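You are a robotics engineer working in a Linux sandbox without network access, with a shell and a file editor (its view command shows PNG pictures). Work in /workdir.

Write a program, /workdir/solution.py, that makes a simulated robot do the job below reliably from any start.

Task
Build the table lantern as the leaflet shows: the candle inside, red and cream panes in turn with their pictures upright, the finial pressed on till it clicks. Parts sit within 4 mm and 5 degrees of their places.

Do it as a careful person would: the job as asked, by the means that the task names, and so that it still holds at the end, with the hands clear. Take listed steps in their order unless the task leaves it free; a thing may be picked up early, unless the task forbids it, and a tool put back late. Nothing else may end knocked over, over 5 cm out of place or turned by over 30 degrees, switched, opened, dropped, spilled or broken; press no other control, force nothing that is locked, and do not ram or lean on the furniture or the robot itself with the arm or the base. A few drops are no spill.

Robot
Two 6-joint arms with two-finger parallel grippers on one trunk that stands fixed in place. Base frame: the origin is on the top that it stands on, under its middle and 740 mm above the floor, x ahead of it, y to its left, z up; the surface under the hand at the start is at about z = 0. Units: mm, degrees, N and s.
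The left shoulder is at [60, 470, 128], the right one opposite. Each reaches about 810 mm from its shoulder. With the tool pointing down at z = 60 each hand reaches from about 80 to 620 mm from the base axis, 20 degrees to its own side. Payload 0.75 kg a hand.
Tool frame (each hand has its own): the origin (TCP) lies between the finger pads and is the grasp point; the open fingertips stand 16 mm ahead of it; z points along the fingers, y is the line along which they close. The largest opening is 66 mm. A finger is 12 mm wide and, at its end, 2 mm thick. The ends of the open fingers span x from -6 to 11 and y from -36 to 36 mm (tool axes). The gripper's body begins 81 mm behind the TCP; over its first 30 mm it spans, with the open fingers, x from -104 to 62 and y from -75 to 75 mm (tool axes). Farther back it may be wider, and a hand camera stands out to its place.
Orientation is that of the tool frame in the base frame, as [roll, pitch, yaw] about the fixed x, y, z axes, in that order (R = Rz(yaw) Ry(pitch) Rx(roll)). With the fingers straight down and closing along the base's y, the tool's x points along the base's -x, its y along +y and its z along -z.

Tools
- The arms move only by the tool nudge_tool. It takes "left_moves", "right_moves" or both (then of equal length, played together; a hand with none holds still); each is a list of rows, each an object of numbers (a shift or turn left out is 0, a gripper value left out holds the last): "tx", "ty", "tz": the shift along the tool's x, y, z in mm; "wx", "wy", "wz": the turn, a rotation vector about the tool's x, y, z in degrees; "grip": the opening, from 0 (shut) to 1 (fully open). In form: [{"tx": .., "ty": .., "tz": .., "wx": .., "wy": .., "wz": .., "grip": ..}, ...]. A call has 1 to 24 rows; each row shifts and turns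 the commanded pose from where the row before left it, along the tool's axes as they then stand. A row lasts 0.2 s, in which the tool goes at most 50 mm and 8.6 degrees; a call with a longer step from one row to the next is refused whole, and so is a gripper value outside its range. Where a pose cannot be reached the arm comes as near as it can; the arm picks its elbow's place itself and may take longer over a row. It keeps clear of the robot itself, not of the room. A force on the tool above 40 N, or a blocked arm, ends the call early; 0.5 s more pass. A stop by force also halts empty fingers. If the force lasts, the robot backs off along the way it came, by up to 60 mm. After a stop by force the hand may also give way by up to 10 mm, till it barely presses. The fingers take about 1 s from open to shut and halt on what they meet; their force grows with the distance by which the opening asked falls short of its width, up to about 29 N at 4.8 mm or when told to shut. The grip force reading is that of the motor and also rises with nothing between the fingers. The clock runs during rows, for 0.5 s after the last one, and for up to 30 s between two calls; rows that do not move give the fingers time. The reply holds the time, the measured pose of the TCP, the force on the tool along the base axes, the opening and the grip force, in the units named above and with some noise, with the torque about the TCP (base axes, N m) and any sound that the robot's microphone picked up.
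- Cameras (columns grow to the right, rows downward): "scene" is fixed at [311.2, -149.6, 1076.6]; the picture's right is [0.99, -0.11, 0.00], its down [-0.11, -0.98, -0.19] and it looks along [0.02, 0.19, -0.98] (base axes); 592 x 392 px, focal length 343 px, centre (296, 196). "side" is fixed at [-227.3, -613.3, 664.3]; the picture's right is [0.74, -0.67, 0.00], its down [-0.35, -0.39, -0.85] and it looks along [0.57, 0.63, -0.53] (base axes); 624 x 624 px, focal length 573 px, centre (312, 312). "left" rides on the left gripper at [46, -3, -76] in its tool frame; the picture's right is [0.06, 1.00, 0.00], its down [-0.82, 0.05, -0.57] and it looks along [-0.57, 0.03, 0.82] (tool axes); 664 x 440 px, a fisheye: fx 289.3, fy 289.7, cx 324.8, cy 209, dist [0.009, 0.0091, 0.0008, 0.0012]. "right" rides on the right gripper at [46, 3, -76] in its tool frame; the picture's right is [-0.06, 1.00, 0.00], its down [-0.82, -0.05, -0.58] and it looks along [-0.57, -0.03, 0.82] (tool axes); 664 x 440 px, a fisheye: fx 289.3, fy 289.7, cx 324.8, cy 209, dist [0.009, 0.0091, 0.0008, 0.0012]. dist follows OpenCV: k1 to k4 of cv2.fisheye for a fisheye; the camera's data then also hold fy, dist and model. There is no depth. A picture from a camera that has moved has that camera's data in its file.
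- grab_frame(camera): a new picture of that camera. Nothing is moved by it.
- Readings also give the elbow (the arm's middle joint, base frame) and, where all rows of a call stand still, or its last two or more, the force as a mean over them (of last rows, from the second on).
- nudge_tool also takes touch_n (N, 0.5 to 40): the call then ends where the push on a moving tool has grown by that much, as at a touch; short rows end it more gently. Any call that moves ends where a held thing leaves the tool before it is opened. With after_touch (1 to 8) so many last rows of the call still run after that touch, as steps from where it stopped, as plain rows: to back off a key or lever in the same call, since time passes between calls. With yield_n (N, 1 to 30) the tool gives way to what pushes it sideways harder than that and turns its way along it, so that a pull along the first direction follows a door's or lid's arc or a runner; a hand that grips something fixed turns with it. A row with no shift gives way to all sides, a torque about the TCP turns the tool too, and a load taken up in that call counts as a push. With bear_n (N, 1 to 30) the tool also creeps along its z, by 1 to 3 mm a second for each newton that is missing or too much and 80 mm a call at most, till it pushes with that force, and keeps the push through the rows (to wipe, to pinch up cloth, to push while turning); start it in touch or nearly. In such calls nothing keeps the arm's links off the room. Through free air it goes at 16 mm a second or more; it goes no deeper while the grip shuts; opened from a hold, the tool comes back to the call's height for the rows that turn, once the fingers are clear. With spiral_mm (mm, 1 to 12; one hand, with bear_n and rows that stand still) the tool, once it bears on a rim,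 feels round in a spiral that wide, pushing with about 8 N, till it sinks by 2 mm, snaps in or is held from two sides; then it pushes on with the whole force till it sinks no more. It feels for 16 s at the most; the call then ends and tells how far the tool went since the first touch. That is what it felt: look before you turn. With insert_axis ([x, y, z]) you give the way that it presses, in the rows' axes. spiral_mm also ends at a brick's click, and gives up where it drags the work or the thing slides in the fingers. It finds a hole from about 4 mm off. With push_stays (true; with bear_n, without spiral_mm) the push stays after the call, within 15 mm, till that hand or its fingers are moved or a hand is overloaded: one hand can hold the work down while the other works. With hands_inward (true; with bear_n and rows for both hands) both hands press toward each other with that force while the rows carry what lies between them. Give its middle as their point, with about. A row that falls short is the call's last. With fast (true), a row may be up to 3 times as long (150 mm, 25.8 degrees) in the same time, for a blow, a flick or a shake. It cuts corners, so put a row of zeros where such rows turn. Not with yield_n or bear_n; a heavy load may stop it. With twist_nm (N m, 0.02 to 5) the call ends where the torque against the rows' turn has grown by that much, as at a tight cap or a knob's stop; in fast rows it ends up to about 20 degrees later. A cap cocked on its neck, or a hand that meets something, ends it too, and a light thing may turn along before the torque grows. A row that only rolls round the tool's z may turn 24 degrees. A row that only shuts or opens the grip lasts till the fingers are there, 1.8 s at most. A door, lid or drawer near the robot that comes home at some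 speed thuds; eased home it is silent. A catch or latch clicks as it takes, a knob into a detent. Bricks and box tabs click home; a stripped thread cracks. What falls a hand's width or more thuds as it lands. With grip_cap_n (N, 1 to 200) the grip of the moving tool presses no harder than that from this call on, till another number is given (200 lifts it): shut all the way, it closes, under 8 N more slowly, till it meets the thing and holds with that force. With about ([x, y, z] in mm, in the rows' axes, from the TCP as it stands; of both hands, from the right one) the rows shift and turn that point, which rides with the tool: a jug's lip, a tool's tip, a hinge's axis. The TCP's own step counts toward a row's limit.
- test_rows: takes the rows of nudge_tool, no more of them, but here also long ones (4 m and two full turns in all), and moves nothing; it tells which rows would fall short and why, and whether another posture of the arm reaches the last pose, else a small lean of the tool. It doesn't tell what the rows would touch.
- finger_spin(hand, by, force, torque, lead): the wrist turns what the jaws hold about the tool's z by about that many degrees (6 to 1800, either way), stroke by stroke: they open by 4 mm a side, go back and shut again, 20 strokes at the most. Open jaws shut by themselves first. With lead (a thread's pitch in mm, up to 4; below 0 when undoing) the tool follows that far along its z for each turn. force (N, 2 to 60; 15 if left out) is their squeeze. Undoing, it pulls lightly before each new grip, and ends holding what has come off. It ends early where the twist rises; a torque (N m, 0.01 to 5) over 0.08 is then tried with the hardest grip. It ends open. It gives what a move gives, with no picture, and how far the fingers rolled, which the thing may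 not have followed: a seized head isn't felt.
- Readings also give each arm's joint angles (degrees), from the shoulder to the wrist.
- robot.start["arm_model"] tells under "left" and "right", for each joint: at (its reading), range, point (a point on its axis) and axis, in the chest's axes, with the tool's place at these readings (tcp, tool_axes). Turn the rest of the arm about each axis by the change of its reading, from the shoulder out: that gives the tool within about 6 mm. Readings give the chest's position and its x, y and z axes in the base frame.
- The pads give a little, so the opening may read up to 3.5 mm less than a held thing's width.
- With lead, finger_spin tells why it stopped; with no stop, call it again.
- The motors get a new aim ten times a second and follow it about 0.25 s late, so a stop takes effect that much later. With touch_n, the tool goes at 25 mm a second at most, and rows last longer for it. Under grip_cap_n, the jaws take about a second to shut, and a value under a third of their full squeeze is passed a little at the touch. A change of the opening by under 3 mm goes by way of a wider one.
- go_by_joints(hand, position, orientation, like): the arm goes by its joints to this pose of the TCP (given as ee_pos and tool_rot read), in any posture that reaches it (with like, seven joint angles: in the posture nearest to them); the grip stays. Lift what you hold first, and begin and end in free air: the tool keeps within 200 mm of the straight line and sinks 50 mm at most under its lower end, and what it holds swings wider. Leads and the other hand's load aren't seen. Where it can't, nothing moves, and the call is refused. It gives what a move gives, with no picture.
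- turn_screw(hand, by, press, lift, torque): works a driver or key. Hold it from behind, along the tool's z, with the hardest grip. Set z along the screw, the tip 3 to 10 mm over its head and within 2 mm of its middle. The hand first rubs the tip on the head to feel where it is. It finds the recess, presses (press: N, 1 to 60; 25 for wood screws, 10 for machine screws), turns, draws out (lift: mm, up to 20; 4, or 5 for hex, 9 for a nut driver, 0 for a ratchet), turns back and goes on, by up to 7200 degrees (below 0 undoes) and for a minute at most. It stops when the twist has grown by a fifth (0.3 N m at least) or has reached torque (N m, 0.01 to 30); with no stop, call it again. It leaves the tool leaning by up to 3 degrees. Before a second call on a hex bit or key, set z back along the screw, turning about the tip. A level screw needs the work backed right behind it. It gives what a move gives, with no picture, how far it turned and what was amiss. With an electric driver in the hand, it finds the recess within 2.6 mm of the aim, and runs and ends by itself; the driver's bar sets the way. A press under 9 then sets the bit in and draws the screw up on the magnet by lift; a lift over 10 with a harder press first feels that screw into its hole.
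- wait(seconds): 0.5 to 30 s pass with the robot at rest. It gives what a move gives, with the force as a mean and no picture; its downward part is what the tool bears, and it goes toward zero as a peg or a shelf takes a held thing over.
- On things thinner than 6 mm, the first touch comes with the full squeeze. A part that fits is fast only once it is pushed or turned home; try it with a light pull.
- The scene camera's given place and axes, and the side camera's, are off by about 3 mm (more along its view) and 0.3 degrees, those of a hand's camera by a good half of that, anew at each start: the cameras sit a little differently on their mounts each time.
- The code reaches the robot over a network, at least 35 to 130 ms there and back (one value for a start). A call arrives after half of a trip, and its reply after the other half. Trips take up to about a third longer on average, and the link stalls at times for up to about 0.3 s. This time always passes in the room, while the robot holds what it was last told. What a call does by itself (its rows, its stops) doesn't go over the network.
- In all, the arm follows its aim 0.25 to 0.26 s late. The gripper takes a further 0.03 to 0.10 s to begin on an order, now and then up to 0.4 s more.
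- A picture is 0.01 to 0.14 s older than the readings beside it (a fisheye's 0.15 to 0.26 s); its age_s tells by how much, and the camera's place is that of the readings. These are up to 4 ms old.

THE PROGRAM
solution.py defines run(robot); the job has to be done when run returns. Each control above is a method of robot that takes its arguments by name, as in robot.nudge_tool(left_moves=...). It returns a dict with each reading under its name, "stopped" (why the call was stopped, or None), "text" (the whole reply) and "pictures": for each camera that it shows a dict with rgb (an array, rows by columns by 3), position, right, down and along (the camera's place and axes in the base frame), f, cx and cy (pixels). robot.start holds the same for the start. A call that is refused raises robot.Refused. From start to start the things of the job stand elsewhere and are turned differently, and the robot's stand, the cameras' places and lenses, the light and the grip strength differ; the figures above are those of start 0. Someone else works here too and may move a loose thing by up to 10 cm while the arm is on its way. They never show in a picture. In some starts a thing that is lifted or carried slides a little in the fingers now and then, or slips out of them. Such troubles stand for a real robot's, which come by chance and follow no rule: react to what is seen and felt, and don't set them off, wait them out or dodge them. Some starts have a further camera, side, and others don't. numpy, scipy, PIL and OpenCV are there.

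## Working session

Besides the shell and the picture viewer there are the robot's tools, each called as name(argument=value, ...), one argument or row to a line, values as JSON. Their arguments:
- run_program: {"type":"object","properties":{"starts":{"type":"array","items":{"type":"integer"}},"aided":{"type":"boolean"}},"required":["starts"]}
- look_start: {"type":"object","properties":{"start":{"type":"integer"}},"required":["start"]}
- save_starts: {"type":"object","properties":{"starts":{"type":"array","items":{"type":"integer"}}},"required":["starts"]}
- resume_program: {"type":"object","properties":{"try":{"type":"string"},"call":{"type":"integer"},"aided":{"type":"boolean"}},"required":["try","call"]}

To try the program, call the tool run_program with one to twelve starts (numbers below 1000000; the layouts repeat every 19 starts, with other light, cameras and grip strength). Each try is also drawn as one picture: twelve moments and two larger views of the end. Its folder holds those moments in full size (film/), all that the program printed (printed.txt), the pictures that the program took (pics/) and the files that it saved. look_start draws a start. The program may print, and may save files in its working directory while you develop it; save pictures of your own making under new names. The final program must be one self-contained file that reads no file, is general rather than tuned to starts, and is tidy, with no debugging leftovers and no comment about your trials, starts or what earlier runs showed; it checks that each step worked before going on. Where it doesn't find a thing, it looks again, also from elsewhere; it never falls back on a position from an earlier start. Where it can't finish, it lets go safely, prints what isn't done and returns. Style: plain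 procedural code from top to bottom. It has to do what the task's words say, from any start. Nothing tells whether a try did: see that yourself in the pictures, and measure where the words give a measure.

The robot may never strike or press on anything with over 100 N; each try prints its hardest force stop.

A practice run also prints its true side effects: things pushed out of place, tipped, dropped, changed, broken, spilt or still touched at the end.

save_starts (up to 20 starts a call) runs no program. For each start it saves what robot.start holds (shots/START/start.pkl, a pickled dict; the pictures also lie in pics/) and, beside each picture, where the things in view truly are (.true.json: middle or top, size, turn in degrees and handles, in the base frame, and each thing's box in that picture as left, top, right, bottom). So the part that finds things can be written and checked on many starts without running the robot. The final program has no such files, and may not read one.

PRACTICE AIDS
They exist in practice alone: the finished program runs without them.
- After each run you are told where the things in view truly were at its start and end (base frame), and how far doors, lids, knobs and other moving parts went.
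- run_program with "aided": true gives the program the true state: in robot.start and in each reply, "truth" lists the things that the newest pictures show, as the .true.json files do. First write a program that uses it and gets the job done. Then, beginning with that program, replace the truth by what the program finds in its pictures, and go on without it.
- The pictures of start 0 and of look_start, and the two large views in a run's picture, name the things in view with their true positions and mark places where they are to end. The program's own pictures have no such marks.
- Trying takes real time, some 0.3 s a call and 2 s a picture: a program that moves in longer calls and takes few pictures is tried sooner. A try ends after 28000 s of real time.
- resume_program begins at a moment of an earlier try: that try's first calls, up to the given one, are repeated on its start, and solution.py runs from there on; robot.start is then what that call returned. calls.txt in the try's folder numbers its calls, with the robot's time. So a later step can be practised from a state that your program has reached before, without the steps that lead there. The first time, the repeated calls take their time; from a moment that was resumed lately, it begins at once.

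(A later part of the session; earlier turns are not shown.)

```bash
cd /workdir && cat src/g_find.py src/h_room.py
```

```text
# ---------------------------------------------------------------- finding things by their colours
# A picture is laid out as a map of the table at a thing's height. The thing is where the map has
# its colour within its shape and not around it.

MAP_STEP, MAP_CORNER, MAP_SIZE = 2.5, np.array([-150.0, -560.0]), (320, 448)
MAP_POINTS = MAP_CORNER + MAP_STEP * np.stack(np.indices(MAP_SIZE), -1)
ROUND_THINGS = {'plinth': (20, 78, 86, 100), 'roof': (26, 84, 92, 106), 'candle': (57, 15, 24, 32), 'finial': (16, 10, 17, 24)}
USUAL_TABLE = (0.05, -0.17, 4.85)
TRAY, RACK_TRAY, RACK_TRAY_SHIFT, TRAY_FLOOR, TRAY_RIM = (145, 135), (145, 143), -15, 5.0, 13.0


def ramp(value, low, high):
    return np.clip((value - low) / (high - low), 0, 1)


def tints(view):
    """Each pixel's redness, blueness and brightness, as logarithms relative to the table's."""
    if 'tints' not in view:
        rgb = np.maximum(view['rgb'], 4)
        tint = np.log(np.stack([rgb[..., 0] / rgb[..., 1], rgb[..., 2] / rgb[..., 1], rgb.mean(2)], -1))
        pixels = project(view, np.insert(MAP_POINTS[60:240:3, 40:-40:3].reshape(-1, 2), 2, 0, axis=1))
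        table = sample(tint, pixels[in_picture(view, pixels)])
        table = table[(np.abs(table - USUAL_TABLE) < (0.12, 0.14, 0.55)).all(1)]
        view['tints'] = tint - np.float32(np.median(table, 0) if len(table) > 200 else USUAL_TABLE)
    return np.moveaxis(view['tints'], 2, 0)


def likeness(view, name):
    red, blue, bright = tints(view)
    if name == 'plinth':
        return ramp(red, 0.05, 0.15) * ramp(red, 0.85, 0.7) * ramp(bright, 0.25, 0.1)
    if name == 'roof':
        return ramp(red, 0.2, 0.75)
    if name == 'finial':
        return ramp(blue, -0.2, -0.55) * ramp(red + blue / 2, 0.25, 0.05)
    if name == 'tray':
        return ramp(red, -0.08, -0.2) * ramp(bright, -1.5, -1.1)
    if name == 'leaflet':
        return ramp(bright, -0.1, 0.5)
    return ramp(bright, -0.1, 0.5) * ramp(blue, 0.0, -0.08) * ramp(blue, -0.45, -0.3)


def match(views, name, z, shapes, bodies=()):
    """For each place on the map, how well the best of the shapes (inside, around) fits, and which."""
    points = np.insert(MAP_POINTS.reshape(-1, 2), 2, z, axis=1)
    total, weight = np.zeros((len(shapes),) + MAP_SIZE), np.zeros((len(shapes),) + MAP_SIZE)
    for view in views:
        seen = in_sight(view, points, bodies).reshape(MAP_SIZE).astype(np.float32)
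        like = seen * sample(likeness(view, name).astype(np.float32), project(view, points)).reshape(MAP_SIZE)
        for k, masks in enumerate(shapes):
            sums = [[cv2.filter2D(image, -1, mask / np.float32(mask.sum()), borderType=cv2.BORDER_CONSTANT)
                     for image in (like, seen)] for mask in masks]
            (inside, inside_seen), (around, around_seen) = sums
            trust = ramp(np.minimum(inside_seen, around_seen), 0.3, 0.8)
            total[k] += trust * (inside / np.maximum(inside_seen, 0.1) - around / np.maximum(around_seen, 0.1))
            weight[k] += trust
    score = total / np.maximum(weight, 1)
    return score.max(0), score.argmax(0)


def shape_grid(reach, yaw=0.0):
    steps = np.arange(-int(reach / MAP_STEP), int(reach / MAP_STEP) + 1) * MAP_STEP
    x, y = np.meshgrid(steps, steps, indexing='ij')
    c, s = np.cos(yaw * DEG), np.sin(yaw * DEG)
    return c * x + s * y, c * y - s * x


def round_places(views, name, bodies=(), count=5, about=None):
    """The likeliest places of a round thing, best first, each as (score, place)."""
    z, inner, near, far = ROUND_THINGS[name]
    r = np.hypot(*shape_grid(far))
    score = match(views, name, z, [(r <= inner, (r >= near) & (r <= far))], bodies)[0]
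    if about is not None:
        score[norm(MAP_POINTS - about, axis=2) > 30] = -1
    places = []
    for _ in range(count):
        best = np.unravel_index(score.argmax(), MAP_SIZE)
        places.append((score[best], MAP_POINTS[best]))
        score[norm(MAP_POINTS - MAP_POINTS[best], axis=2) < near] = -1
    return places


def best_turned(views, name, z, shape, reach, allowed):
    """The score and pose of a thing that stands about square to the robot."""
    yaws = np.arange(-21, 22, 3)
    score, which = match(views, name, z, [shape(*shape_grid(reach, yaw)) for yaw in yaws])
    best = np.unravel_index(np.where(allowed, score, -1).argmax(), MAP_SIZE)
    return score[best], flat(*MAP_POINTS[best], 0, yaws[which[best]])


def tray_shape(x, y):
    edge = np.maximum(np.abs(x) - TRAY[0], np.abs(y) - TRAY[1])
    return (edge < 0) & (edge > -12), (edge > 0) & (edge < 12)


def rack_shape(x, y):
    edge = np.maximum(np.abs(x - RACK_TRAY_SHIFT) - RACK_TRAY[0], np.abs(y) - RACK_TRAY[1])
    bars = np.any([(np.abs(x - at) < half) & (np.abs(y) < BAR_HALF_LENGTH) for at, half in BARS], 0)
    return (edge < 0) & ~bars & ((edge > -12) | (np.abs(y) > 80)), ((edge > 0) & (edge < 12)) | bars


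def leaflet_shape(x, y):
    return (np.abs(y) < 200) & (x > 0) & (x < 15), (np.abs(y) < 200) & (x < 0) & (x > -15)


# ---------------------------------------------------------------- the parts and the room around them
# A part has a pose, 'at', in a frame: that of a large thing, of a hand, or of the table (None).

def column(radius, z0, z1, count=10):
    return np.r_[ring(radius, z0, count), ring(radius, z1, count)]


def make_kind(outline, hulls, turns, grip, pitches, widths, depths, play):
    """turns: how many turns about its axis leave it alike. grip: where the tool holds it.
    widths: the opening to take it, while it is held, and to let it go.
    depths: how far it goes into its seat, and how far the hand takes it. play: its room in the seat."""
    return dict(outline=outline, bodies=[solid(hull) for hull in hulls], skin=np.concatenate(hulls),
                turns=np.arange(turns) * 360.0 / turns, grip=grip, pitches=pitches, play=play,
                **dict(zip(('open', 'width', 'let go'), widths)), depth=depths[0], carried=depths[1])


KINDS = {
    'candle': make_kind(candle_outline, [column(18.8, 0, 57), column(3, 57, 74, 5)],
                        24, (0, 0, 48), (10, 20, 30), (62, 36.3, 50), (16.0, 15.0), 1.3),
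    'pane': make_kind(pane_outline, [np.concatenate([box(-2.2, 2.2, -y, y, 0.2, 112.7) for y in (8, 24.45)])],
                      2, (0, 0, 112), (20, 25, 15, 30), (62, 48.4, 55), (16.0, 11.5), 0.9),
    'post': make_kind(post_outline, [column(6.2, PEG, POST_HEIGHT - PEG), column(3, 0, POST_HEIGHT, 5)],
                      24, (-2, 0, 124.5), (20, 28), (30, 11.7, 22), (12.0, 7.5), 2.2),
    'roof': make_kind(roof_outline, [np.concatenate([ring(r, 0, 18) for r in (25, 50, 71)] + [column(82, 0, 14, 6)]),
                                     np.r_[column(95, 14, 17, 6), ring(82, 14, 6, 30), ring(24, 39)], column(16.5, 39, 57.7)],
                      6, (0, 0, 62), (10, 20), (60, 33.3, 50), (12.0, 12.0), 2.5),
    'finial': make_kind(finial_outline, [column(12.5, 0, 15), column(7, 15, 36, 6)],
                        24, (0, 0, 21), (10, 20, 0, 30), (42, 23.5, 36), (13.0, 13.0), 1.2)}

ROOF_LEVEL = 126.0
CANDLE_SEAT, ROOF_SEAT, FINIAL_SEAT = flat(0, 0, FLOOR), flat(0, 0, ROOF_LEVEL), flat(0, 0, KNOB_TOP)
PANE_SEATS = [flat(0, 0, FLOOR, 30 + 60 * k) @ flat(SLOT_RING, 0) for k in range(6)]
POST_SEATS = [flat(0, 0, DECK - PEG, 60 * k) @ flat(HOLE_RING, 0) for k in range(6)]
RACKED_PANES = [flat(x, y, 5) for x in (0, 90) for y in (-90, 0, 90)]
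RACKED_POSTS = [flat(-105, y, 7) for y in np.arange(-112.5, 113, 45)]

PLINTH_BODIES = [solid(column(PLINTH_RADIUS - 0.3, 0, DECK - 0.3, 6)), solid(column(FLANGE_RADIUS, 0, FLANGE_TOP, 6))]
TABLE_BODY = solid(box(-400, 900, -900, 900, -50, 0))
TRUNK_BODIES = [solid(column(58, 0, 110)), solid(column(34, 0, 900))]
LEAFLET_BODY = solid([(x, y, z) for y in (-230, 230) for x, z in ((-4, 0), (160, 285), (160, 0))])
WALL_BODIES = [solid(box(370, 500, -1200, 500, 0, 900)), solid(box(-800, 500, 380, 500, 0, 900))]


def rim_bodies(half_x, half_y):
    return [solid(box(*sorted((s * half_x, s * (half_x - 6))), -half_y, half_y, 0, TRAY_RIM)) for s in (1, -1)] \
        + [solid(box(-half_x, half_x, *sorted((s * half_y, s * (half_y - 6))), 0, TRAY_RIM)) for s in (1, -1)]


TRAY_BODIES, RACK_TRAY_BODIES = rim_bodies(*TRAY), rim_bodies(*RACK_TRAY)


def add_part(world, name, kind, frame, at):
    part = dict(KINDS[kind], name=name, kind=kind, frame=frame, at=at, found=True, seated=False)
    world['parts'].append(part)
    return part


def part_named(world, name):
    return next(part for part in world['parts'] if part['name'] == name)


def held_part(world, side):
    return next((part for part in world['parts'] if part['frame'] == side), None)


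def frame_pose(world, frame):
    if frame is None:
        return np.eye(4)
    return tool_pose(world, frame) if frame in SIDES else thing_pose(world, frame)


def part_pose(world, part):
    return frame_pose(world, part['frame']) @ part['at']


def work_bodies(world, without=(), held=False):
    """The things on the table, as (planes, pose)."""
    bodies = []
    for name, pieces in (('plinth', PLINTH_BODIES), ('rack', BAR_BODIES)):
        if name in world['known'] and name not in without:
            bodies += [(body, thing_pose(world, name)) for body in pieces]
    for part in world['parts']:
        if part['found'] and part['name'] not in without and (held or part['frame'] not in SIDES):
            bodies += [(body, part_pose(world, part)) for body in part['bodies']]
    return bodies


def tray_bodies(world):
    bodies = [] if world['tray'] is None else [(body, world['tray']) for body in TRAY_BODIES]
    if 'rack' in world['known']:
        bodies += [(body, thing_pose(world, 'rack') @ flat(RACK_TRAY_SHIFT, 0)) for body in RACK_TRAY_BODIES]
    return bodies


def wall_bodies(world):
    """The robot's trunk, the leaflet, and the walls of the corner in which the rack stands."""
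    bodies = [(body, np.eye(4)) for body in TRUNK_BODIES]
    if world['leaflet'] is not None:
        bodies.append((LEAFLET_BODY, world['leaflet']))
    if 'rack' in world['known']:
        bodies += [(body, thing_pose(world, 'rack')) for body in WALL_BODIES]
    return bodies


def stacked(bodies):
    """All the bodies' planes in base axes, as one array."""
    planes = [planes @ inv(T) for planes, T in bodies] or [np.array([[0, 0, 0, 1e3]])]
    most = max(map(len, planes))
    return np.array([np.resize(some, (most, 4)) for some in planes], np.float32)


def distances(stack, points):
    """How far each point is from the nearest body, or a little less."""
    lifted = np.c_[points, np.ones(len(points))].astype(np.float32)
    return (stack.reshape(-1, 4) @ lifted.T).reshape(stack.shape[:2] + (-1,)).max(1).min(0)


def slab_points(x0, x1, y0, y1, levels):
    x, y = np.linspace(x0, x1, int((x1 - x0) / 12) + 2), np.linspace(y0, y1, int((y1 - y0) / 12) + 2)
    return [(a, b, z) for z in levels for a in x for b in y if z == levels[0] or a in x[[0, -1]] or b in y[[0, -1]]]


HAND_POINTS = np.array(slab_points(-40, 40, -75, 75, (-81, -125)) + slab_points(-104, 62, -28, 28, (-81, -135)))
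FINGER_POINTS = np.array([(x * half, y * thick, z) for z, half, thick in (
    (17, 8, 3), (8, 10, 7), (-4, 12, 12), (-18, 15, 18), (-32, 18, 24), (-50, 29, 30), (-70, 29, 45))
    for x in (-1, 0, 1) for y in (0, 1)])
LIMB_RADIUS, WRIST_LENGTH = 40.0, 200.0


def finger_points(opening):
    one = FINGER_POINTS + (0, opening / 2, 0)
    return np.r_[one, one * (1, -1, 1)]


def limb_points(world, side, q):
    joints = links(world[side]['chain'], q)[2]
    return np.r_[np.linspace(joints[1], joints[2], 4)[2:], np.linspace(joints[2], joints[4], 8)[1:], joints[5:]]


def arm_bodies(world, side):
    """Rough bodies of an arm, for what it hides from the scene camera."""
    joints = links(world[side]['chain'], world[side]['q'])[2]
    lump = box(-35, 35, -35, 35, -35, 35)
    return [(solid(np.r_[lump + joints[a], lump + joints[b]]), np.eye(4)) for a, b in ((1, 2), (2, 4), (4, 5))] \
        + [(solid(np.r_[HAND_POINTS, finger_points(66)]), tool_pose(world, side))]
```

```bash
cd /workdir && cat src/i_plan.py src/j_look.py
```

```text
# ---------------------------------------------------------------- choosing postures and ways

MARGIN = 16.0
JOINT_ROOM, JOINT_EASE = np.array([5, 5, 27, 5, 3, 8]), np.array([20, 20, 25, 20, 15, 60])


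class Trouble(Exception):
    """A step went wrong."""


def shoulder_of(world, side):
    return world[side]['chain']['points'][1]


def bearing_of(vector):
    return np.arctan2(vector[1], vector[0]) / DEG


def joint_cost(world, side, q):
    """Grows as joints near their limits or the arm is stretched; infinite where that is too near."""
    if q is None:
        return np.inf
    limits = world[side]['chain']['range']
    room = np.minimum(q - limits[:, 0], limits[:, 1] - q) - JOINT_ROOM
    if (room < 0).any() or q[4] < 15:
        return np.inf
    return (np.maximum(1 - room / JOINT_EASE, 0) ** 2).sum() + (q[3] / 60) ** 2


def joints_at(world, side, T):
    """The readings for a tool pose with the elbow up and the wrist bent down, or None."""
    wrist = apply(T, (0, 0, -WRIST_LENGTH)) - shoulder_of(world, side)
    if norm(wrist) > 605:
        return None
    chain, bend = world[side]['chain'], 2 * np.arccos(norm(wrist) / 606) / DEG
    slope = np.arcsin(wrist[2] / norm(wrist)) / DEG - bend / 2
    guess = np.array([bearing_of(wrist) * chain['axes'][0, 2], 79 - slope - bend, bend + 11, 0, 80 + slope, 0])
    tool, axes, _ = links(chain, guess)
    guess[5] = wrap(yaw_of(T) - yaw_of(tool)) * np.sign(axes[5, 2])
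    q = joints_for(world, side, T, guess)
    return None if q is None else wrap(q)


def surroundings(world, without=(), more=()):
    return dict(work=stacked(work_bodies(world, without) + tray_bodies(world) + list(more)), walls=stacked(wall_bodies(world)))


def room_for(around, points, radius=0.0):
    """The room that these points have. The walls' bodies have the margin in them already."""
    return min(distances(around['work'], points).min(), distances(around['walls'], points).min() + MARGIN) - radius


def arm_room(world, side, q, around):
    return min(room_for(around, apply(tool_pose(world, side, q), HAND_POINTS)),
               room_for(around, limb_points(world, side, q), LIMB_RADIUS))


def stance_cost(world, side, T, lift, around, opening=None):
    """How awkward it is to have the tool at T and to rise straight up from there."""
    cost = 0.0
    for height, weight in ((lift, 0.5), (0, 1.0)):
        q = joints_at(world, side, raised(T, height))
        cost += weight * joint_cost(world, side, q)
        room = arm_room(world, side, q, around) if cost < np.inf else 0.0
        if room < MARGIN:
            return np.inf
        cost += weight * max(1 - (room - MARGIN) / 25, 0) ** 2
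    if opening is not None:
        room = room_for(around, apply(T, finger_points(opening)))
        cost += 2 * max(1 - room / 14, 0) ** 2 if room > -4 else np.inf
    return cost


def easiest(world, side, poses, lift, around, opening=None):
    """The cost and the number of the least awkward of these poses of the tool."""
    costs = [stance_cost(world, side, T, lift, around, opening) for T in poses]
    return min(costs), int(np.argmin(costs))


def joint_line(world, side, a, b):
    count = max(norm(tool_pose(world, side, a)[:3, 3] - tool_pose(world, side, b)[:3, 3]) / 36, np.abs(b - a).max() / 6.5)
    return list(np.linspace(a, b, int(count) + 2)[1:])


def moving_room(world, side, q, around):
    """The room of the arm with its fingers and what they hold."""
    points, part = finger_points(world[side]['opening']), held_part(world, side)
    if part:
        points = np.r_[points, apply(part['at'], part['skin'])]
    points = apply(tool_pose(world, side, q), points)
    return min(arm_room(world, side, q, around), room_for(around, points), points[:, 2].min() - TRAY_FLOOR)


def ways_up(world, side, q, around):
    """Paths straight up from q that end in free air. Beyond its reach the arm swings up from the shoulder."""
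    path, ways, room = [q], [], moving_room(world, side, q, around)
    for _ in range(20):
        if room >= MARGIN:
            ways.append(list(path))
        higher = joints_for(world, side, raised(tool_pose(world, side, path[-1]), 12), path[-1])
        straight = joint_cost(world, side, higher) < np.inf
        if not straight:
            higher = path[-1] - (0, 1.5, 0, 0, 0, 0)
        before, room = room, moving_room(world, side, higher, around)
        if len(ways) == 12 or (not straight and room < min(before - 1, MARGIN)):
            break
        path.append(higher)
    return ways


def route(world, side, start, goal, around):
    """A clear path of joint readings: up, across and down. None if there is none."""
    ups, downs = ways_up(world, side, start, around), ways_up(world, side, goal, around)
    pairs = [(up, down) for up in ups[::2] + ups[-1:] for down in downs[::2] + downs[-1:]]
    for up, down in sorted(pairs, key=lambda pair: len(pair[0]) + len(pair[1]) + 0.1 * abs(len(pair[0]) - len(pair[1]))):
        across = joint_line(world, side, up[-1], down[-1])
        fine = np.linspace(up[-1], down[-1], 2 * len(across) + 1)[1:-1]
        if all(moving_room(world, side, q, around) >= MARGIN - 4 for q in fine):
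            corner = [up[-1]] * 2 * (len(up) > 1)
            return up[1:2] + up[2:-1:2] + corner + across + down[:0:-2] + down[1:2] + [goal]
    return None


def park_pose(world, side):
    return grip_pose(shoulder_of(world, side) + (210, 0, 140), 0, 10)


def move(world, side, path, learning=True, mover=None):
    """Follows a path, and makes sure that the arm got through and still has what it held."""
    done = mover(world, side, path) if mover else drive(world, side, path, learning)
    part = held_part(world, side)
    if part and world[side]['opening'] < 0.45 * part['width']:
        part.update(frame=None, at=part_pose(world, part), found=False)
        raise Trouble('the %s slipped out of the fingers' % part['name'])
    if not done:
        raise Trouble('the %s arm was held up (%s)' % (side, world['reply']['stopped'] or 'it fell short'))


def travel(world, side, T):
    """Takes the tool to T, with the other arm out of the way."""
    park(world, other(side))
    go_round(world, side, T)


def go_round(world, side, T):
    """Takes the tool to T, over and around all that is known."""
    goal, around = joints_at(world, side, T), surroundings(world)
    if goal is None:
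        raise Trouble('the %s arm cannot reach there' % side)
    path = route(world, side, world[side]['q'], goal, around)
    for y in (0.5, 1.0) if path is None else ():
        via = joints_at(world, side, grip_pose((280, y * shoulder_of(world, side)[1], 300), 0, 20))
        halves = route(world, side, world[side]['q'], via, around), route(world, side, via, goal, around)
        if path is None and None not in halves:
            path = halves[0] + halves[1]
    if path is None:
        raise Trouble('the %s arm has no clear way' % side)
    move(world, side, path)


def straight(world, side, T, stride=12.0, learning=True, mover=None):
    path = line_path(world, side, [T], stride)
    if path is None:
        raise Trouble('the %s arm cannot reach there' % side)
    move(world, side, path, learning, mover)


def rise(world, side, height, stride=8.0):
    straight(world, side, raised(tool_pose(world, side), height), stride)


SLACK = np.array([0.15, 0.15, 0.2, 0.3, 0.25, 0.25])


def settle(world, side, T, tolerance, point=(0, 0, 0), tries=5):
    """Comes down onto T again and again till the point of the tool is well placed.
    Each time all joints back off first, so that they arrive with the same lag."""
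    q = joints_for(world, side, T, world[side]['q'])
    above = None if q is None else joints_for(world, side, raised(T, 8), q)
    if above is None:
        raise Trouble('the %s arm cannot reach there' % side)
    back = above + np.sign(above - q) * SLACK
    for k in range(tries):
        move(world, side, [back, back, (back + q) / 2, q])
        miss = apply(tool_pose(world, side), point) - apply(T, point)
        if norm(miss * (1, 1, 0.3)) < tolerance * (1 + 0.15 * k):
            break


def park(world, side):
    if norm(tool_pose(world, side)[:3, 3] - park_pose(world, side)[:3, 3]) > 40:
        go_round(world, side, park_pose(world, side))


def other(side):
    return SIDES[1 - SIDES.index(side)]


# ---------------------------------------------------------------- looking

def scene_view(world):
    view = make_view(world['robot'].grab_frame(camera='scene')['pictures']['scene'])
    view['blocks'] = arm_bodies(world, 'left') + arm_bodies(world, 'right')
    return view


def viewing_pose(world, side, target, swing=0.0, distance=150.0):
    """The cost and the pose for looking at a point, from about swing degrees off the arm's own direction."""
    around, ahead = surroundings(world), bearing_of(target - shoulder_of(world, side)) + swing
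    best = np.inf, None
    for extra, far, pitch, turn in sorted(((far / 60 + abs(pitch - 15) / 40 + abs(turn) / 60, far, pitch, turn)
                                           for far in (0, 45, 90, 140) for pitch in (0, 15, 30, 45) for turn in range(-120, 121, 30))):
        if extra < best[0]:
            T = grip_pose(target, ahead + turn, pitch) @ pose((0, 0, -distance - far))
            cost = extra + stance_cost(world, side, T, 0, around)
            spare = 0 if world[side]['calibrated'] else 25
            if cost < best[0] and moving_room(world, side, joints_at(world, side, T), around) > MARGIN + spare:
                best = cost, T
    return best


def look_at(world, side, target, swing=0.0, distance=150.0):
    T = viewing_pose(world, side, np.array(target, float), swing, distance)[1]
    if T is None:
        raise Trouble('the %s hand cannot get a view there' % side)
    travel(world, side, T)
    return hand_view(world, side)


def nearest_free_side(world, place):
    sides = [side for side in SIDES if not held_part(world, side)]
    return min(sides, key=lambda side: norm(shoulder_of(world, side)[:2] - place[:2]))


def lantern_outline(world):
    """The plinth's outline. Once the panes hide most of it, the parts that it bears count too."""
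    parts = [part for part in world['parts'] if part['frame'] == 'plinth' and part['found']]
    cover = [(body, part['at']) for part in parts for body in part['bodies']]

    def outline(eye):
        edges = plinth_outline(eye)
        if len(parts) > len(PANE_SEATS):
            more = np.concatenate([placed_edges(part['at'], part['outline'](apply(inv(part['at']), eye))[::3]) for part in parts])
            edges = np.r_[edges, more[~hidden(eye, more[:, :3], [(PLINTH_BODIES[0], np.eye(4))])]]
        return edges[~hidden(eye, edges[:, :3], cover)]

    return outline


def with_load(world, name):
    """The names of a thing and of what moves with it."""
    return [name] + [part['name'] for part in world['parts'] if part['frame'] == name != 'rack']


def see(world, view, name, yaws=(0,)):
    """Fits a large thing's outline in a hand's picture and learns from it. Its pose there, or None."""
    T, bodies = thing_pose(world, name), work_bodies(world, with_load(world, name), held=True)
    outline = {'plinth': lantern_outline(world), 'rack': rack_outline, 'roof': roof_outline}[name]
    spread = 1.5 * doubt(world, view, T, name)
    found = max((fit([view], outline, turned(T, yaw), spread, bodies) for yaw in yaws), key=lambda r: r['score'])
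    if found['share'] < 0.6 or found['count'] < (40 if norm(spread[:3], axis=1).max() > 4 else 15):
        return None
    if len(yaws) > 1:
        found['T'] = turned(found['T'], -60 * round(yaw_of(inv(T) @ found['T']) / 60))
        world['x'][ERRORS[name]][2] = yaw_of(found['T'])
    learn(world, view, name, found)
    return found['T']


def see_part(world, view, part, T, shift, turn, about=None):
    """Fits a part's outline near T in a hand's picture. Its pose there, or None."""
    spread = spread_of(shift, turn, T, about)
    if part['frame'] != view['side']:
        spread = 1.3 * doubt(world, view, T, part['frame'], spread)
    found = fit([view], part['outline'], T, spread, work_bodies(world, [part['name']], held=True))
    return found['T'] if found['share'] > 0.55 and found['count'] > 20 else None


def taken(world, place, name):
    """Whether something else is known to be at this place."""
    bodies = work_bodies(world, with_load(world, name)) + wall_bodies(world)[2:]
    return distances(stacked(bodies), np.array([[*place, z] for z in (6, 16)])).min() < 10 or norm(place) < 55


def level_at(world, place):
    trays = [] if world['tray'] is None else [(world['tray'], TRAY)]
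    trays.append((thing_pose(world, 'rack') @ flat(RACK_TRAY_SHIFT, 0), RACK_TRAY))
    return TRAY_FLOOR * any((np.abs(apply(inv(T), (*place, 0))[:2]) < half).all() for T, half in trays)


def confirm(world, name, place):
    """Goes to see whether the thing is at this place, and takes in where exactly."""
    side, part = nearest_free_side(world, place), None if name == 'plinth' else part_named(world, name)
    if name in ERRORS:
        set_thing(world, name, flat(*place, 0, yaw_of(thing_pose(world, name))), 10, 8)
    else:
        part.update(frame=None, at=flat(*place, level_at(world, place)))
    if part:
        part['found'] = True
    view = look_at(world, side, (*place, 25), 0, 150 if name in ERRORS else 120)
    if name in ERRORS:
        return see(world, view, name, (0, -15, 15, -30, 30)) is not None
    for large in ('plinth', 'roof'):
        if large in world['known'] and norm(thing_pose(world, large)[:2, 3] - place) < 200:
            see(world, view, large)
    score, nearer = round_places([view], name, work_bodies(world, [name]), 1, place)[0]
    T = see_part(world, view, part, flat(*nearer, part['at'][2, 3]), (5, 5, 2), (0.5, 0.5, 0.01)) if score > 0.2 else None
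    part['found'] = T is not None
    if part['found']:
        part['at'] = flat(*T[:3, 3])
    return part['found']


SEARCH_PLACES = [(110, -130), (110, 130), (60, -290), (260, -120), (380, -60), (300, 90), (220, -330), (400, -260)]


def locate(world, name, views=()):
    """Finds the plinth, the roof, the candle or the finial: from the scene camera, else with the hands' cameras."""
    tried = []
    if name != 'plinth':
        part_named(world, name)['found'] = False
    for place in [None] + SEARCH_PLACES:
        if place is not None:
            views = [look_at(world, nearest_free_side(world, np.array(place)), (*place, 0), 0, 260)]
        elif not views:
            for side in SIDES:
                park(world, side)
            views = [scene_view(world)]
        places = [at for score, at in round_places(views, name, count=12)
                  if score > 0.25 and not taken(world, at, name) and sum(norm(at - old) < 25 for old in tried) < 2]
        for at in places[:2]:
            tried.append(at)
            if confirm(world, name, at):
                return
            if name != 'plinth':
                part_named(world, name)['found'] = False
    raise Trouble('the %s cannot be found' % name)


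def find_rack(world, view):
    """Measures the rack with the left hand's camera, and tells the red panes from the cream ones."""
    for swing, distance in ((30, 230), (0, 260), (60, 260)):
        view = look_at(world, 'left', apply(thing_pose(world, 'rack'), (0, 0, 20)), swing, distance)
        if see(world, view, 'rack') is not None:
            break
    else:
        raise Trouble('the rack cannot be found')
    panes = [part for part in world['parts'] if part['kind'] == 'pane']
    face = np.array([(0, y, z) for y in range(-18, 19, 6) for z in range(70, 105, 6)])
    redness = [np.median(sample(view_tint, project(view, apply(part_pose(world, part), face))))
               for view_tint in [np.ascontiguousarray(tints(view)[0])] for part in panes]
    for rank, k in enumerate(np.argsort(redness)[::-1]):
        panes[k].update(name='%s pane %d' % ('red' if rank < 3 else 'cream', rank % 3 + 1), red=rank < 3)


def survey(world):
    """Finds everything, and from several views of the plinth how each arm's readings are off."""
    for side in SIDES:
        tool = tool_pose(world, side)
        if tool[2, 3] < 240:
            drive(world, side, joint_line(world, side, world[side]['q'], world[side]['q'] - (0, 8, 0, 0, 0, 0)))
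        park(world, side)
    scene = scene_view(world)
    score, rack = best_turned([scene], 'tray', 8, rack_shape, 230, MAP_POINTS[..., 1] > 0)
    if score < 0.3:
        raise Trouble('the rack cannot be found')
    set_thing(world, 'rack', rack, 8, 2.5)
    score, tray = best_turned([scene], 'tray', 8, tray_shape, 220, norm(MAP_POINTS - rack[:2, 3], axis=2) > 250)
    world['tray'] = tray if score > 0.3 else None
    score, leaflet = best_turned([scene], 'leaflet', 8, leaflet_shape, 210, MAP_POINTS[..., 0] > rack[0, 3] + 100)
    world['leaflet'] = leaflet if score > 0.15 else None
    for k, at in enumerate(RACKED_PANES):
        add_part(world, 'pane %d' % k, 'pane', 'rack', at)
    for k, at in enumerate(RACKED_POSTS):
        add_part(world, 'post %d' % (k + 1), 'post', 'rack', at)
    for name in ('roof', 'candle', 'finial'):
        add_part(world, name, name, 'roof' if name == 'roof' else None, np.eye(4))['found'] = False
    locate(world, 'plinth', [scene])
    for side in ('right', 'left'):
        for swing, distance in ((0, 190), (-55, 150), (55, 140)):
            view = look_at(world, side, apply(thing_pose(world, 'plinth'), (0, 0, DECK)), swing, distance)
            if see(world, view, 'plinth') is None:
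                locate(world, 'plinth')
        world[side]['calibrated'] = True
        if side == 'right':
            locate(world, 'roof', [scene])
    find_rack(world, view)
    for name in ('finial', 'candle'):
        locate(world, name, [scene])
```

```bash
cd /workdir && cat src/k_job.py; cat exp/log.py
```

```text
# ---------------------------------------------------------------- taking and placing parts

WALL_TOP = DECK - PEG + POST_HEIGHT


def grasp_of(part, pitch):
    return grip_pose(part['grip'], 0, pitch)


def approach_height(part, seat):
    """How far over its seat a part is clear of all that is built."""
    return (WALL_TOP - seat[2, 3] if part['kind'] in ('pane', 'post') else part['depth']) + MARGIN + 4


def plan_carry(world, part, goal, lift, more=()):
    """The arm, the grasp, and the part's turns at both ends that make for the easiest carry to a goal."""
    start, around = part_pose(world, part), surroundings(world, [part['name']], more)
    clearing = 130 if part['frame'] == 'rack' else 50
    best = dict(cost=np.inf)
    for side in SIDES:
        for rank, pitch in enumerate(part['pitches']):
            grasp, cost = grasp_of(part, pitch), 0.25 * rank
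            if cost < best['cost']:
                first, a = easiest(world, side, [turned(start, yaw) @ grasp for yaw in part['turns']], clearing, around, part['open'])
                cost += first
            if cost < best['cost']:
                second, b = easiest(world, side, [turned(goal, yaw) @ grasp for yaw in part['turns']], lift, around)
                if cost + second < best['cost']:
                    best = dict(cost=cost + second, side=side, grasp=grasp, first=part['turns'][a], second=part['turns'][b])
    return best


def find_standing(world, view, part):
    """Where a waiting part stands in a hand's picture, or None."""
    if part['kind'] == 'roof':
        return see(world, view, 'roof')
    if part['frame'] is not None:
        see(world, view, part['frame'])
    shift = (3, 3, 1.5) if part['frame'] is None else (1.2, 1.2, 0.7)
    T = see_part(world, view, part, part_pose(world, part), shift, (0.7, 0.7, 1.0 * (part['kind'] == 'pane') + 0.01))
    if T is not None and part['frame'] is None:
        T = flat(*T[:3, 3])
        part['at'] = T
    return T


def take(world, side, part, grasp, turn):
    """Picks up a part, looking at it twice on the way down, and lifts it a little."""
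    set_grip(world, side, part['open'])
    T = part_pose(world, part)
    for height in (70, 30):
        (travel if height > 50 else straight)(world, side, raised(turned(T, turn) @ grasp, height))
        T = find_standing(world, hand_view(world, side), part)
        if T is None:
            part['found'] = part['frame'] == 'rack'
            raise Trouble('the %s is not where it was' % part['name'])
    T = turned(T, turn)
    straight(world, side, raised(T @ grasp, 10))
    settle(world, side, T @ grasp, 1.0, tries=3)
    set_grip(world, side, 0)
    if abs(world[side]['opening'] - part['width']) > 2.5:
        set_grip(world, side, part['open'])
        rise(world, side, 40)
        raise Trouble('the fingers did not close on the %s as they should' % part['name'])
    part['home'] = part['frame'], inv(frame_pose(world, part['frame'])) @ T
    part.update(frame=side, at=inv(tool_pose(world, side)) @ T)
    part['grasped'] = part['at']
    world['known'].discard(part['name'])
    rise(world, side, 30, 6)


def look_past(world, side, part, frame):
    """Measures in one picture how a part lies in the hand and where the thing is that it goes onto."""
    view = hand_view(world, side)
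    spin = 1.5 if len(part['turns']) < 12 else 0.01
    fits = [fit([view], part['outline'], view['tool'] @ at,
                spread_of(size * np.array([1, 1, 2]), size * np.array([2, 2, spin]), view['tool'] @ at, view['tool'][:3, 3]),
                work_bodies(world, [part['name']])) for at, size in ((part['at'], 1), (part['grasped'], 3))]
    best = max(fits, key=lambda r: r['score'])
    if best['share'] > 0.55:
        part['at'] = inv(view['tool']) @ best['T']
    if frame is None or part['kind'] == 'roof':
        return frame_pose(world, frame)
    for shift, turn in ((0.2, 0.1), (6, 4)):
        loosen(world, frame, shift, turn)
        base = see(world, view, frame)
        if base is not None:
            return base
    return None


def let_go(world, side, part, frame, at):
    set_grip(world, side, part['let go'])
    part.update(frame=frame, at=at)
    rise(world, side, 36)


PECKS = np.r_[np.zeros((3, 3)), ring(0.8, 0, 4), np.zeros((1, 3)), ring(1.6, 0, 6, 15)]


def stood_off(world, side, part, T):
    """The tool's pose T drawn back, so that the camera sees the plinth from high above it."""
    ahead = -T[:3, 0] * (1, 1, 0) / norm(T[:2, 0])
    back = max(0, 60 - (thing_pose(world, 'plinth') - T)[:3, 3] @ ahead) * (part['kind'] in ('pane', 'post'))
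    around = surroundings(world)
    for share in (1, 0.75, 0.5):
        there = pose(-share * back * ahead) @ T
        if stance_cost(world, side, there, 0, around) < np.inf and moving_room(world, side, joints_at(world, side, there), around) > 10:
            return there
    return T


def carry(world, side, part, T, stride, **how):
    straight(world, side, T @ inv(part['at']), stride, **how)


def line_up(world, side, part, T, tolerance):
    """Brings the foot of a held part to within the tolerance of where it is at T."""
    if norm((part_pose(world, part) - T)[:3, 3] * (1, 1, 0.3)) > tolerance:
        settle(world, side, T @ inv(part['at']), tolerance, part['at'][:3, 3])


def try_seat(world, side, part, frame, seat, aim):
    """Lowers a part from just above its seat. True if it went in; else it is lifted again."""
    depth = part['depth']
    carry(world, side, part, raised(aim, depth - 6), 2.5, mover=go_on)
    if (part_pose(world, part) - aim)[2, 3] < depth - 1.5:
        carry(world, side, part, raised(aim, depth - part['carried']), 3, mover=go_on)
        base = look_past(world, side, part, frame)
        miss = (inv(aim if base is None else base @ seat) @ part_pose(world, part))[:3, 3]
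        if miss[2] < depth - 3.5 and norm(miss[:2]) < 4.5:
            return True
    carry(world, side, part, raised(aim, depth + 10), 5, learning=False)
    return False


def lower_into(world, side, part, frame, seat):
    """Brings a held part into its seat, trying places close by if it catches on the rim.
    A post comes down outside the panes and then in between them. False if the seat is not there."""
    outward = pose(14.0 * (part['kind'] == 'post') * seat[:3, 3] * (1, 1, 0) / HOLE_RING)
    high, low, hover = approach_height(part, seat), part['depth'] + 16, part['depth'] + 6
    travel(world, side, stood_off(world, side, part, raised(frame_pose(world, frame) @ outward @ seat, high) @ inv(part['at'])))
    base = look_past(world, side, part, frame)
    if base is not None and high > low + 20:
        carry(world, side, part, raised(base @ outward @ seat, high), 25)
        line_up(world, side, part, raised(base @ outward @ seat, high - 6), 4.0)
        carry(world, side, part, raised(base @ outward @ seat, low), 12)
        base = look_past(world, side, part, frame)
    if base is None:
        return False
    carry(world, side, part, raised(base @ seat, low - 2), 4)
    for peck in PECKS * part['play']:
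        line_up(world, side, part, raised(base @ seat @ pose(peck), hover), 1.0)
        seen = look_past(world, side, part, frame)
        base = base if seen is None else seen
        line_up(world, side, part, raised(base @ seat @ pose(peck), hover), 0.4 * part['play'])
        if try_seat(world, side, part, frame, seat, base @ seat @ pose(peck)):
            return True
    carry(world, side, part, raised(base @ outward @ seat, low), 4)
    raise Trouble('the %s does not go into its place' % part['name'])


def press_home(world, side, part):
    """Presses the finial down till it clicks."""
    for _ in range(6):
        if 'click' in world['sounds']:
            return
        straight(world, side, raised(tool_pose(world, side), -2.5), 1.5, mover=go_on)
    raise Trouble('the finial does not click')


def mount(world, part, frame, seat):
    """Puts one part into its seat on the plinth or the roof, and looks whether it sits there."""
    if not part['found']:
        locate(world, part['name'])
    if part['frame'] not in SIDES:
        plan = plan_carry(world, part, thing_pose(world, frame) @ seat, approach_height(part, seat))
        if plan['cost'] == np.inf:
            raise Trouble('neither arm can carry the %s to its place' % part['name'])
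        if part['kind'] == 'roof':
            rehearse(world, plan['side'], part, turned(seat, plan['second']) @ plan['grasp'])
        take(world, plan['side'], part, plan['grasp'], plan['first'])
    side, world['sounds'] = part['frame'], ''
    poses = [thing_pose(world, frame) @ turned(seat, yaw) @ inv(part['at']) for yaw in part['turns']]
    seat = turned(seat, part['turns'][easiest(world, side, poses, approach_height(part, seat), surroundings(world))[1]])
    if not lower_into(world, side, part, frame, seat):
        locate(world, frame)
        raise Trouble('the %s was not where it had been' % frame)
    if part['kind'] == 'finial':
        press_home(world, side, part)
    if part['kind'] == 'roof':
        world['level']['roof'] = ROOF_LEVEL
        set_thing(world, 'roof', thing_pose(world, 'plinth') @ seat, 1.5, 1)
        frame, seat = 'roof', np.eye(4)
    let_go(world, side, part, frame, seat)
    view = hand_view(world, side)
    base = see(world, view, frame)
    base = thing_pose(world, frame) if base is None else base
    T = see_part(world, view, part, base @ seat, (1, 1, 3), (1.5, 1.5, 0.01))
    miss = None if T is None else motion(inv(base @ seat) @ T)
    print(part['name'], 'sits off by', miss)
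    if T is not None and part['kind'] != 'roof':
        part['at'] = inv(base) @ T
    part['seated'] = True


def rehearse(world, side, part, grasp):
    """Looks at the lantern from where the hand will be when the roof hides it."""
    for height in (part['depth'] + MARGIN + 4, part['depth'] + 6):
        travel(world, side, raised(thing_pose(world, 'plinth') @ grasp, height))
        if see(world, hand_view(world, side), 'plinth') is None:
            locate(world, 'plinth')
            raise Trouble('the plinth was not where it had been')


# ---------------------------------------------------------------- making room

def reach_excess(world, places, left, right, trunk):
    """By how much places of the plinth are too far from either shoulder or too near the trunk."""
    away = [norm(places - shoulder_of(world, side)[:2], axis=-1) for side in SIDES]
    return np.maximum(np.maximum(away[0] - left, away[1] - right), trunk - norm(places, axis=-1))


def off_line(points, a, b):
    """The distances of points from the lines from a to b."""
    run = b - a
    share = np.clip(((points - a) * run).sum(-1) / np.maximum((run * run).sum(-1), 1e-6), 0, 1)
    return norm(points - a - share[..., None] * run, axis=-1)


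def building_place(world):
    """The nearest place for the plinth at which both arms can work all around it."""
    here = thing_pose(world, 'plinth')[:2, 3]
    if reach_excess(world, here, 508, 568, 172) <= 0:
        return here
    places = MAP_POINTS[::2, ::2].reshape(-1, 2)
    places = places[norm(places - here, axis=1) < 130]
    rims = distances(stacked(tray_bodies(world) + wall_bodies(world)), np.c_[places, np.full(len(places), 6)])
    cost = norm(places - here, axis=1) + 8 * np.maximum(reach_excess(world, places, 498, 558, 185), 0) \
        + 20 * np.maximum(FLANGE_RADIUS + 10 - rims, 0)
    for name in ('candle', 'finial'):
        cost += 60 * (off_line(part_pose(world, part_named(world, name))[:2, 3], here, places) < FLANGE_RADIUS + 28)
    return places[cost.argmin()]


def set_aside(world, part, keep_off):
    """Stands the candle or the finial on a free spot away from the line keep_off."""
    here = part_pose(world, part)[:2, 3]
    places = MAP_POINTS[48:240:6, 70:-70:6].reshape(-1, 2)
    bodies = work_bodies(world, [part['name']]) + tray_bodies(world) + wall_bodies(world)
    room = distances(stacked(bodies), np.c_[places, np.full(len(places), 6)])
    good = (room > 50) & (off_line(places, *keep_off) > 190) & (norm(places, axis=1) > 160)
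    for place in sorted(places[good], key=lambda place: norm(place - here))[:30:3]:
        spot = flat(*place, level_at(world, place))
        plan = plan_carry(world, part, spot, 50)
        if plan['cost'] < 3:
            side, spot = plan['side'], turned(spot, plan['second'])
            take(world, side, part, plan['grasp'], plan['first'])
            return set_down(world, side, part, spot)
    raise Trouble('there is no free spot for the %s' % part['name'])


def set_down(world, side, part, spot):
    travel(world, side, raised(spot, 30) @ inv(part['at']))
    look_past(world, side, part, None)
    straight(world, side, raised(spot, 6) @ inv(part['at']), 8)
    straight(world, side, raised(spot, -3) @ inv(part['at']), 2, mover=go_on)
    T = part_pose(world, part)
    let_go(world, side, part, None, flat(*T[:2, 3], spot[2, 3]))


def drag_plinth(world, place):
    """Pinches the plinth between its well and a flat side, and slides it to the place."""
    plinth, around = thing_pose(world, 'plinth'), surroundings(world)
    pull = np.r_[place - plinth[:2, 3], 0]
    face = wrap(bearing_of(pull) - yaw_of(plinth) - 30, 60)
    face = bearing_of(pull) - yaw_of(plinth) - face
    options = []
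    for side in SIDES:
        for turn, yaw, pitch in [(turn, yaw, pitch) for turn in (0, 180) for yaw in (-90, 90) for pitch in (0, 10, 20)]:
            grasp = flat(0, 0, 0, face + turn) @ grip_pose((45.5, 0, 30), yaw, pitch)
            cost = sum(stance_cost(world, side, pose(share * pull) @ plinth @ grasp, 50, around) for share in (0, 1))
            options.append((cost + pitch / 40 + turn / 360, side, grasp))
    cost, side, grasp = min(options, key=lambda option: option[0])
    if cost == np.inf:
        raise Trouble('neither arm can draw the plinth near')
    set_grip(world, side, 66)
    travel(world, side, raised(plinth @ grasp, 70))
    plinth = see(world, hand_view(world, side), 'plinth')
    if plinth is None:
        locate(world, 'plinth')
        raise Trouble('the plinth was not where it had been')
    straight(world, side, raised(plinth @ grasp, 30))
    settle(world, side, raised(plinth @ grasp, 22), 1.2, tries=3)
    if see(world, hand_view(world, side), 'plinth') is None:
        rise(world, side, 50)
        locate(world, 'plinth')
        raise Trouble('the plinth was not where it had been')
    straight(world, side, plinth @ grasp, 4, mover=go_on)
    set_grip(world, side, 0)
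    start = aim = tool_pose(world, side)
    goal = pose(pull) @ start
    for _ in range(4 * (abs(world[side]['opening'] - 51) < 4)):
        aim = moved(aim, np.r_[(goal - tool_pose(world, side))[:2, 3], np.zeros(4)])
        if not drive(world, side, line_path(world, side, [aim], 4), False) or norm((goal - tool_pose(world, side))[:2, 3]) < 5:
            break
    drive(world, side, [world[side]['q']], False)
    shift = (tool_pose(world, side) - start)[:3, 3] * (1, 1, 0)
    set_thing(world, 'plinth', pose(shift) @ plinth, 5, 4)
    set_grip(world, side, 66)
    rise(world, side, 50)
    if see(world, look_at(world, side, apply(thing_pose(world, 'plinth'), (0, 0, DECK))), 'plinth') is None:
        locate(world, 'plinth')


LANTERN_BODIES = [solid(column(FLANGE_RADIUS, 0, 140, 12)), solid(np.r_[column(EAVE_RADIUS, 140, 146, 12), column(20, 140, 200)])]


def make_room(world):
    """Draws the plinth within reach, and moves the candle or the finial if it is in the way."""
    for name in ('candle', 'finial'):
        if not part_named(world, name)['found']:
            locate(world, name)
    here, place = thing_pose(world, 'plinth')[:2, 3], building_place(world)
    finial = part_named(world, 'finial')
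    if norm(place - here) > 0:
        for part in (part_named(world, 'candle'), finial):
            if off_line(part_pose(world, part)[:2, 3], here, place) < FLANGE_RADIUS + 28:
                set_aside(world, part, (here, place))
        drag_plinth(world, place)
    plinth = thing_pose(world, 'plinth')
    if reach_excess(world, plinth[:2, 3], 520, 580, 160) > 0:
        raise Trouble('the plinth is not within easy reach')
    if plan_carry(world, finial, plinth @ ROOF_SEAT @ FINIAL_SEAT, 30, [(body, plinth) for body in LANTERN_BODIES[:1]])['cost'] > 4:
        set_aside(world, finial, (plinth[:2, 3], plinth[:2, 3]))


# ---------------------------------------------------------------- the job

def persist(step, world, *arguments, tries=5):
    for left in reversed(range(tries)):
        try:
            return step(world, *arguments)
        except Trouble as trouble:
            print('Trouble: %s.' % trouble)
            if not left:
                raise


def build_order(world):
    """The parts with their seats, in the leaflet's order; within a step the far seats come first."""
    def far_first(seats):
        return sorted(seats, key=lambda seat: -norm((thing_pose(world, 'plinth') @ seat)[:3, 3] - shoulder_of(world, 'left')))

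    def near_first(parts):
        return sorted(parts, key=lambda part: part['at'][1, 3])

    panes = [part for part in world['parts'] if part['kind'] == 'pane']
    return [(part_named(world, 'candle'), CANDLE_SEAT),
            *zip(near_first([pane for pane in panes if pane['red']]), far_first(PANE_SEATS[::2])),
            *zip(near_first([pane for pane in panes if not pane['red']]), far_first(PANE_SEATS[1::2])),
            *zip(near_first([part for part in world['parts'] if part['kind'] == 'post']), far_first(POST_SEATS)),
            (part_named(world, 'roof'), ROOF_SEAT), (part_named(world, 'finial'), FINIAL_SEAT)]


def run(robot):
    world = make_world(robot)
    try:
        survey(world)
        persist(make_room, world)
        for part, seat in build_order(world):
            persist(mount, world, part, 'roof' if part['kind'] == 'finial' else 'plinth', seat)
    except Trouble as trouble:
        print('Not done:', trouble)
    for side in SIDES:
        park(world, side)


# ---- development logging
import pickle, time, traceback
np.set_printoptions(precision=2, suppress=True, linewidth=200)
LOG = []
_out = open('log.txt', 'w'); _print = print
def print(*a):
    _print(*a, file=_out, flush=True)
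    if str(a[0]).startswith(('Not done', 'Traceback')): _print(*a)
STATE = {}
def T_(): return '%6.1f' % STATE['w']['reply']['time']
def _wrap(name, after=None, before=None):
    inner = globals()[name]
    def outer(*a, **k):
        if before: before(*a, **k)
        r = inner(*a, **k)
        if after: after(r, *a, **k)
        return r
    globals()[name] = outer
def _keep(v, w, *a):
    LOG.append(dict(tag=v.get('side', 'scene'), time=w['reply']['time'], v={k: x for k, x in v.items() if k not in ('light', 'ridges', 'rgb', 'tints')},
                    jpg=cv2.imencode('.png', v['rgb'].astype(np.uint8))[1], fits=[], x=w['x'].copy(), truth=STATE.get('truth')))
    v['id'] = len(LOG) - 1
_wrap('make_world', lambda w, r: STATE.update(w=w))
_wrap('hand_view', _keep); _wrap('scene_view', _keep)
def _oname(o): return next((n for n in ('plinth', 'rack', 'roof', 'pane', 'post', 'candle', 'finial') if globals()[n + '_outline'] is o), 'plinth')
def _fit(r, views, o, T, spread, bodies=(), search=True):
    v = views[0]
    LOG[v['id']]['fits'].append(dict(edges=visible_edges(v, o, r['T'], bodies)[:, :3].astype(np.float32), name=_oname(o), T0=T, spread=spread, bodies=bodies if not isinstance(bodies, list) else [(b.astype(np.float32), t.astype(np.float32)) for b, t in bodies], cam=v['T'].copy(), blocks=v['blocks'], r=dict(r)))
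    print('     fit', v['id'], _oname(o), '%.2f %d' % (r['share'], r['count']), gap(r['T'], T))
_wrap('fit', _fit)
def _reply(r, w, reply):
    if reply.get('stopped') or reply.get('heard'): print(T_(), '!!', reply.get('stopped'), '|', reply.get('heard'), [reply[s + '_contact_force'] for s in SIDES], [reply[s + '_width'] for s in SIDES])
_wrap('take_reply', _reply)
TRUE = {}
def _truth(reply):
    th = reply.get('truth')
    th = th.get('things', []) if isinstance(th, dict) else th or []
    for t in th:
        if t['name'] in ('lantern plinth', 'lantern roof', 'battery candle', 'brass finial'):
            old = TRUE.get(t['name'])
            held = any(p['frame'] in SIDES and p['kind'] in t['name'] for p in STATE['w']['parts'])
            if old is not None and not held and (norm(np.subtract(old['centre'], t['centre'])) > 1.5 or abs(wrap(old['yaw'] - t['yaw'])) > 1.5):
                print(T_(), 'TRUE move', t['name'], old['centre'], old['yaw'], '->', t['centre'], t['yaw'], t['tilt'])
            TRUE[t['name']] = t
    STATE['truth'] = th
def _where(w, part, seat):
    th = STATE.get('truth') or []
    if 'lantern plinth' not in TRUE: return
    c = apply(part_pose(w, part), (0, 0, 0.5 * part['skin'][:, 2].max()))
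    th = [t for t in th if part['kind'] in t['name']]
    if not th: return
    t = min(th, key=lambda t: norm(c - t['centre']))
    pl = TRUE['lantern plinth']; P = flat(*pl['centre'][:2], 0, pl['yaw'] + 60 * round(wrap(yaw_of(thing_pose(w, 'plinth')) - pl['yaw']) / 60))
    print('   TRUE', t['name'], 'off', apply(inv(P @ seat), t['centre'])[:2], 'foot', t['foot_top_z'][0], 'tilt', t['tilt'], 'yaw', round(wrap(t['yaw'] - yaw_of(P @ seat) + 90, 60), 1))
class _Robot:
    def __init__(s, r): s.r = r; s.start = r.start; s.Refused = r.Refused
    def __getattr__(s, n):
        def call(**k):
            reply = getattr(s.r, n)(**k)
            if n == 'grab_frame': _truth(reply)
            return reply
        return call
for _n in ('locate', 'confirm', 'drag_plinth'): _wrap(_n, before=lambda w, *a, _n=_n, **k: print(T_(), _n, *[x for x in a if not isinstance(x, list)]))
for _n in ('mount', 'set_aside'): _wrap(_n, before=lambda w, p, *a, _n=_n, **k: print(T_(), '==', _n, p['name']))
_wrap('mount', lambda r, w, p, f, s: _where(w, p, s))
_wrap('plan_carry', lambda r, w, p, *a: print(T_(), ' plan', p['name'], {k: (round(float(v), 2) if k not in ('grasp', 'side') else v if k == 'side' else round(lean_of(v @ np.diag([1, -1, -1, 1])))) for k, v in r.items()}))
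_wrap('go_round', lambda r, w, s, T: print(T_(), '  travel', s, T[:3, 3].round(), gap(tool_pose(w, s), T)[:3], w[s]['q'].round()))
_wrap('settle', lambda r, w, s, T, tol, point=(0, 0, 0), **k: print(T_(), '  settle', apply(tool_pose(w, s), point) - apply(T, point), gap(tool_pose(w, s), T)[3:]))
_wrap('go_on', lambda r, w, s, path: print(T_(), '  go_on', gap(tool_pose(w, s), tool_pose(w, s, path[-1])), w['reply'][s + '_contact_force']))
_wrap('try_seat', lambda r, w, s, p, f, seat, aim: print(T_(), '  try ->', r), lambda w, s, p, f, seat, aim: print(T_(), '  try from', motion(inv(aim) @ part_pose(w, p)), 'in hand', motion(inv(p['grasped']) @ p['at'])))
_wrap('set_grip', lambda r, w, s, o: print(T_(), '  grip', s, o, w[s]['opening']))
_wrap('survey', lambda r, w: print(T_(), 'survey', w['x'], [(p['name'], part_pose(w, p)[:3, 3]) for p in w['parts'] if p['kind'] != 'post'], w['tray'] if w['tray'] is None else motion(w['tray']), w['leaflet'] if w['leaflet'] is None else motion(w['leaflet'])))
_run = run
def run(robot):
    try: _run(_Robot(robot))
    except Exception: print(traceback.format_exc())
    finally: pickle.dump(LOG, open('log.pkl', 'wb'))
```

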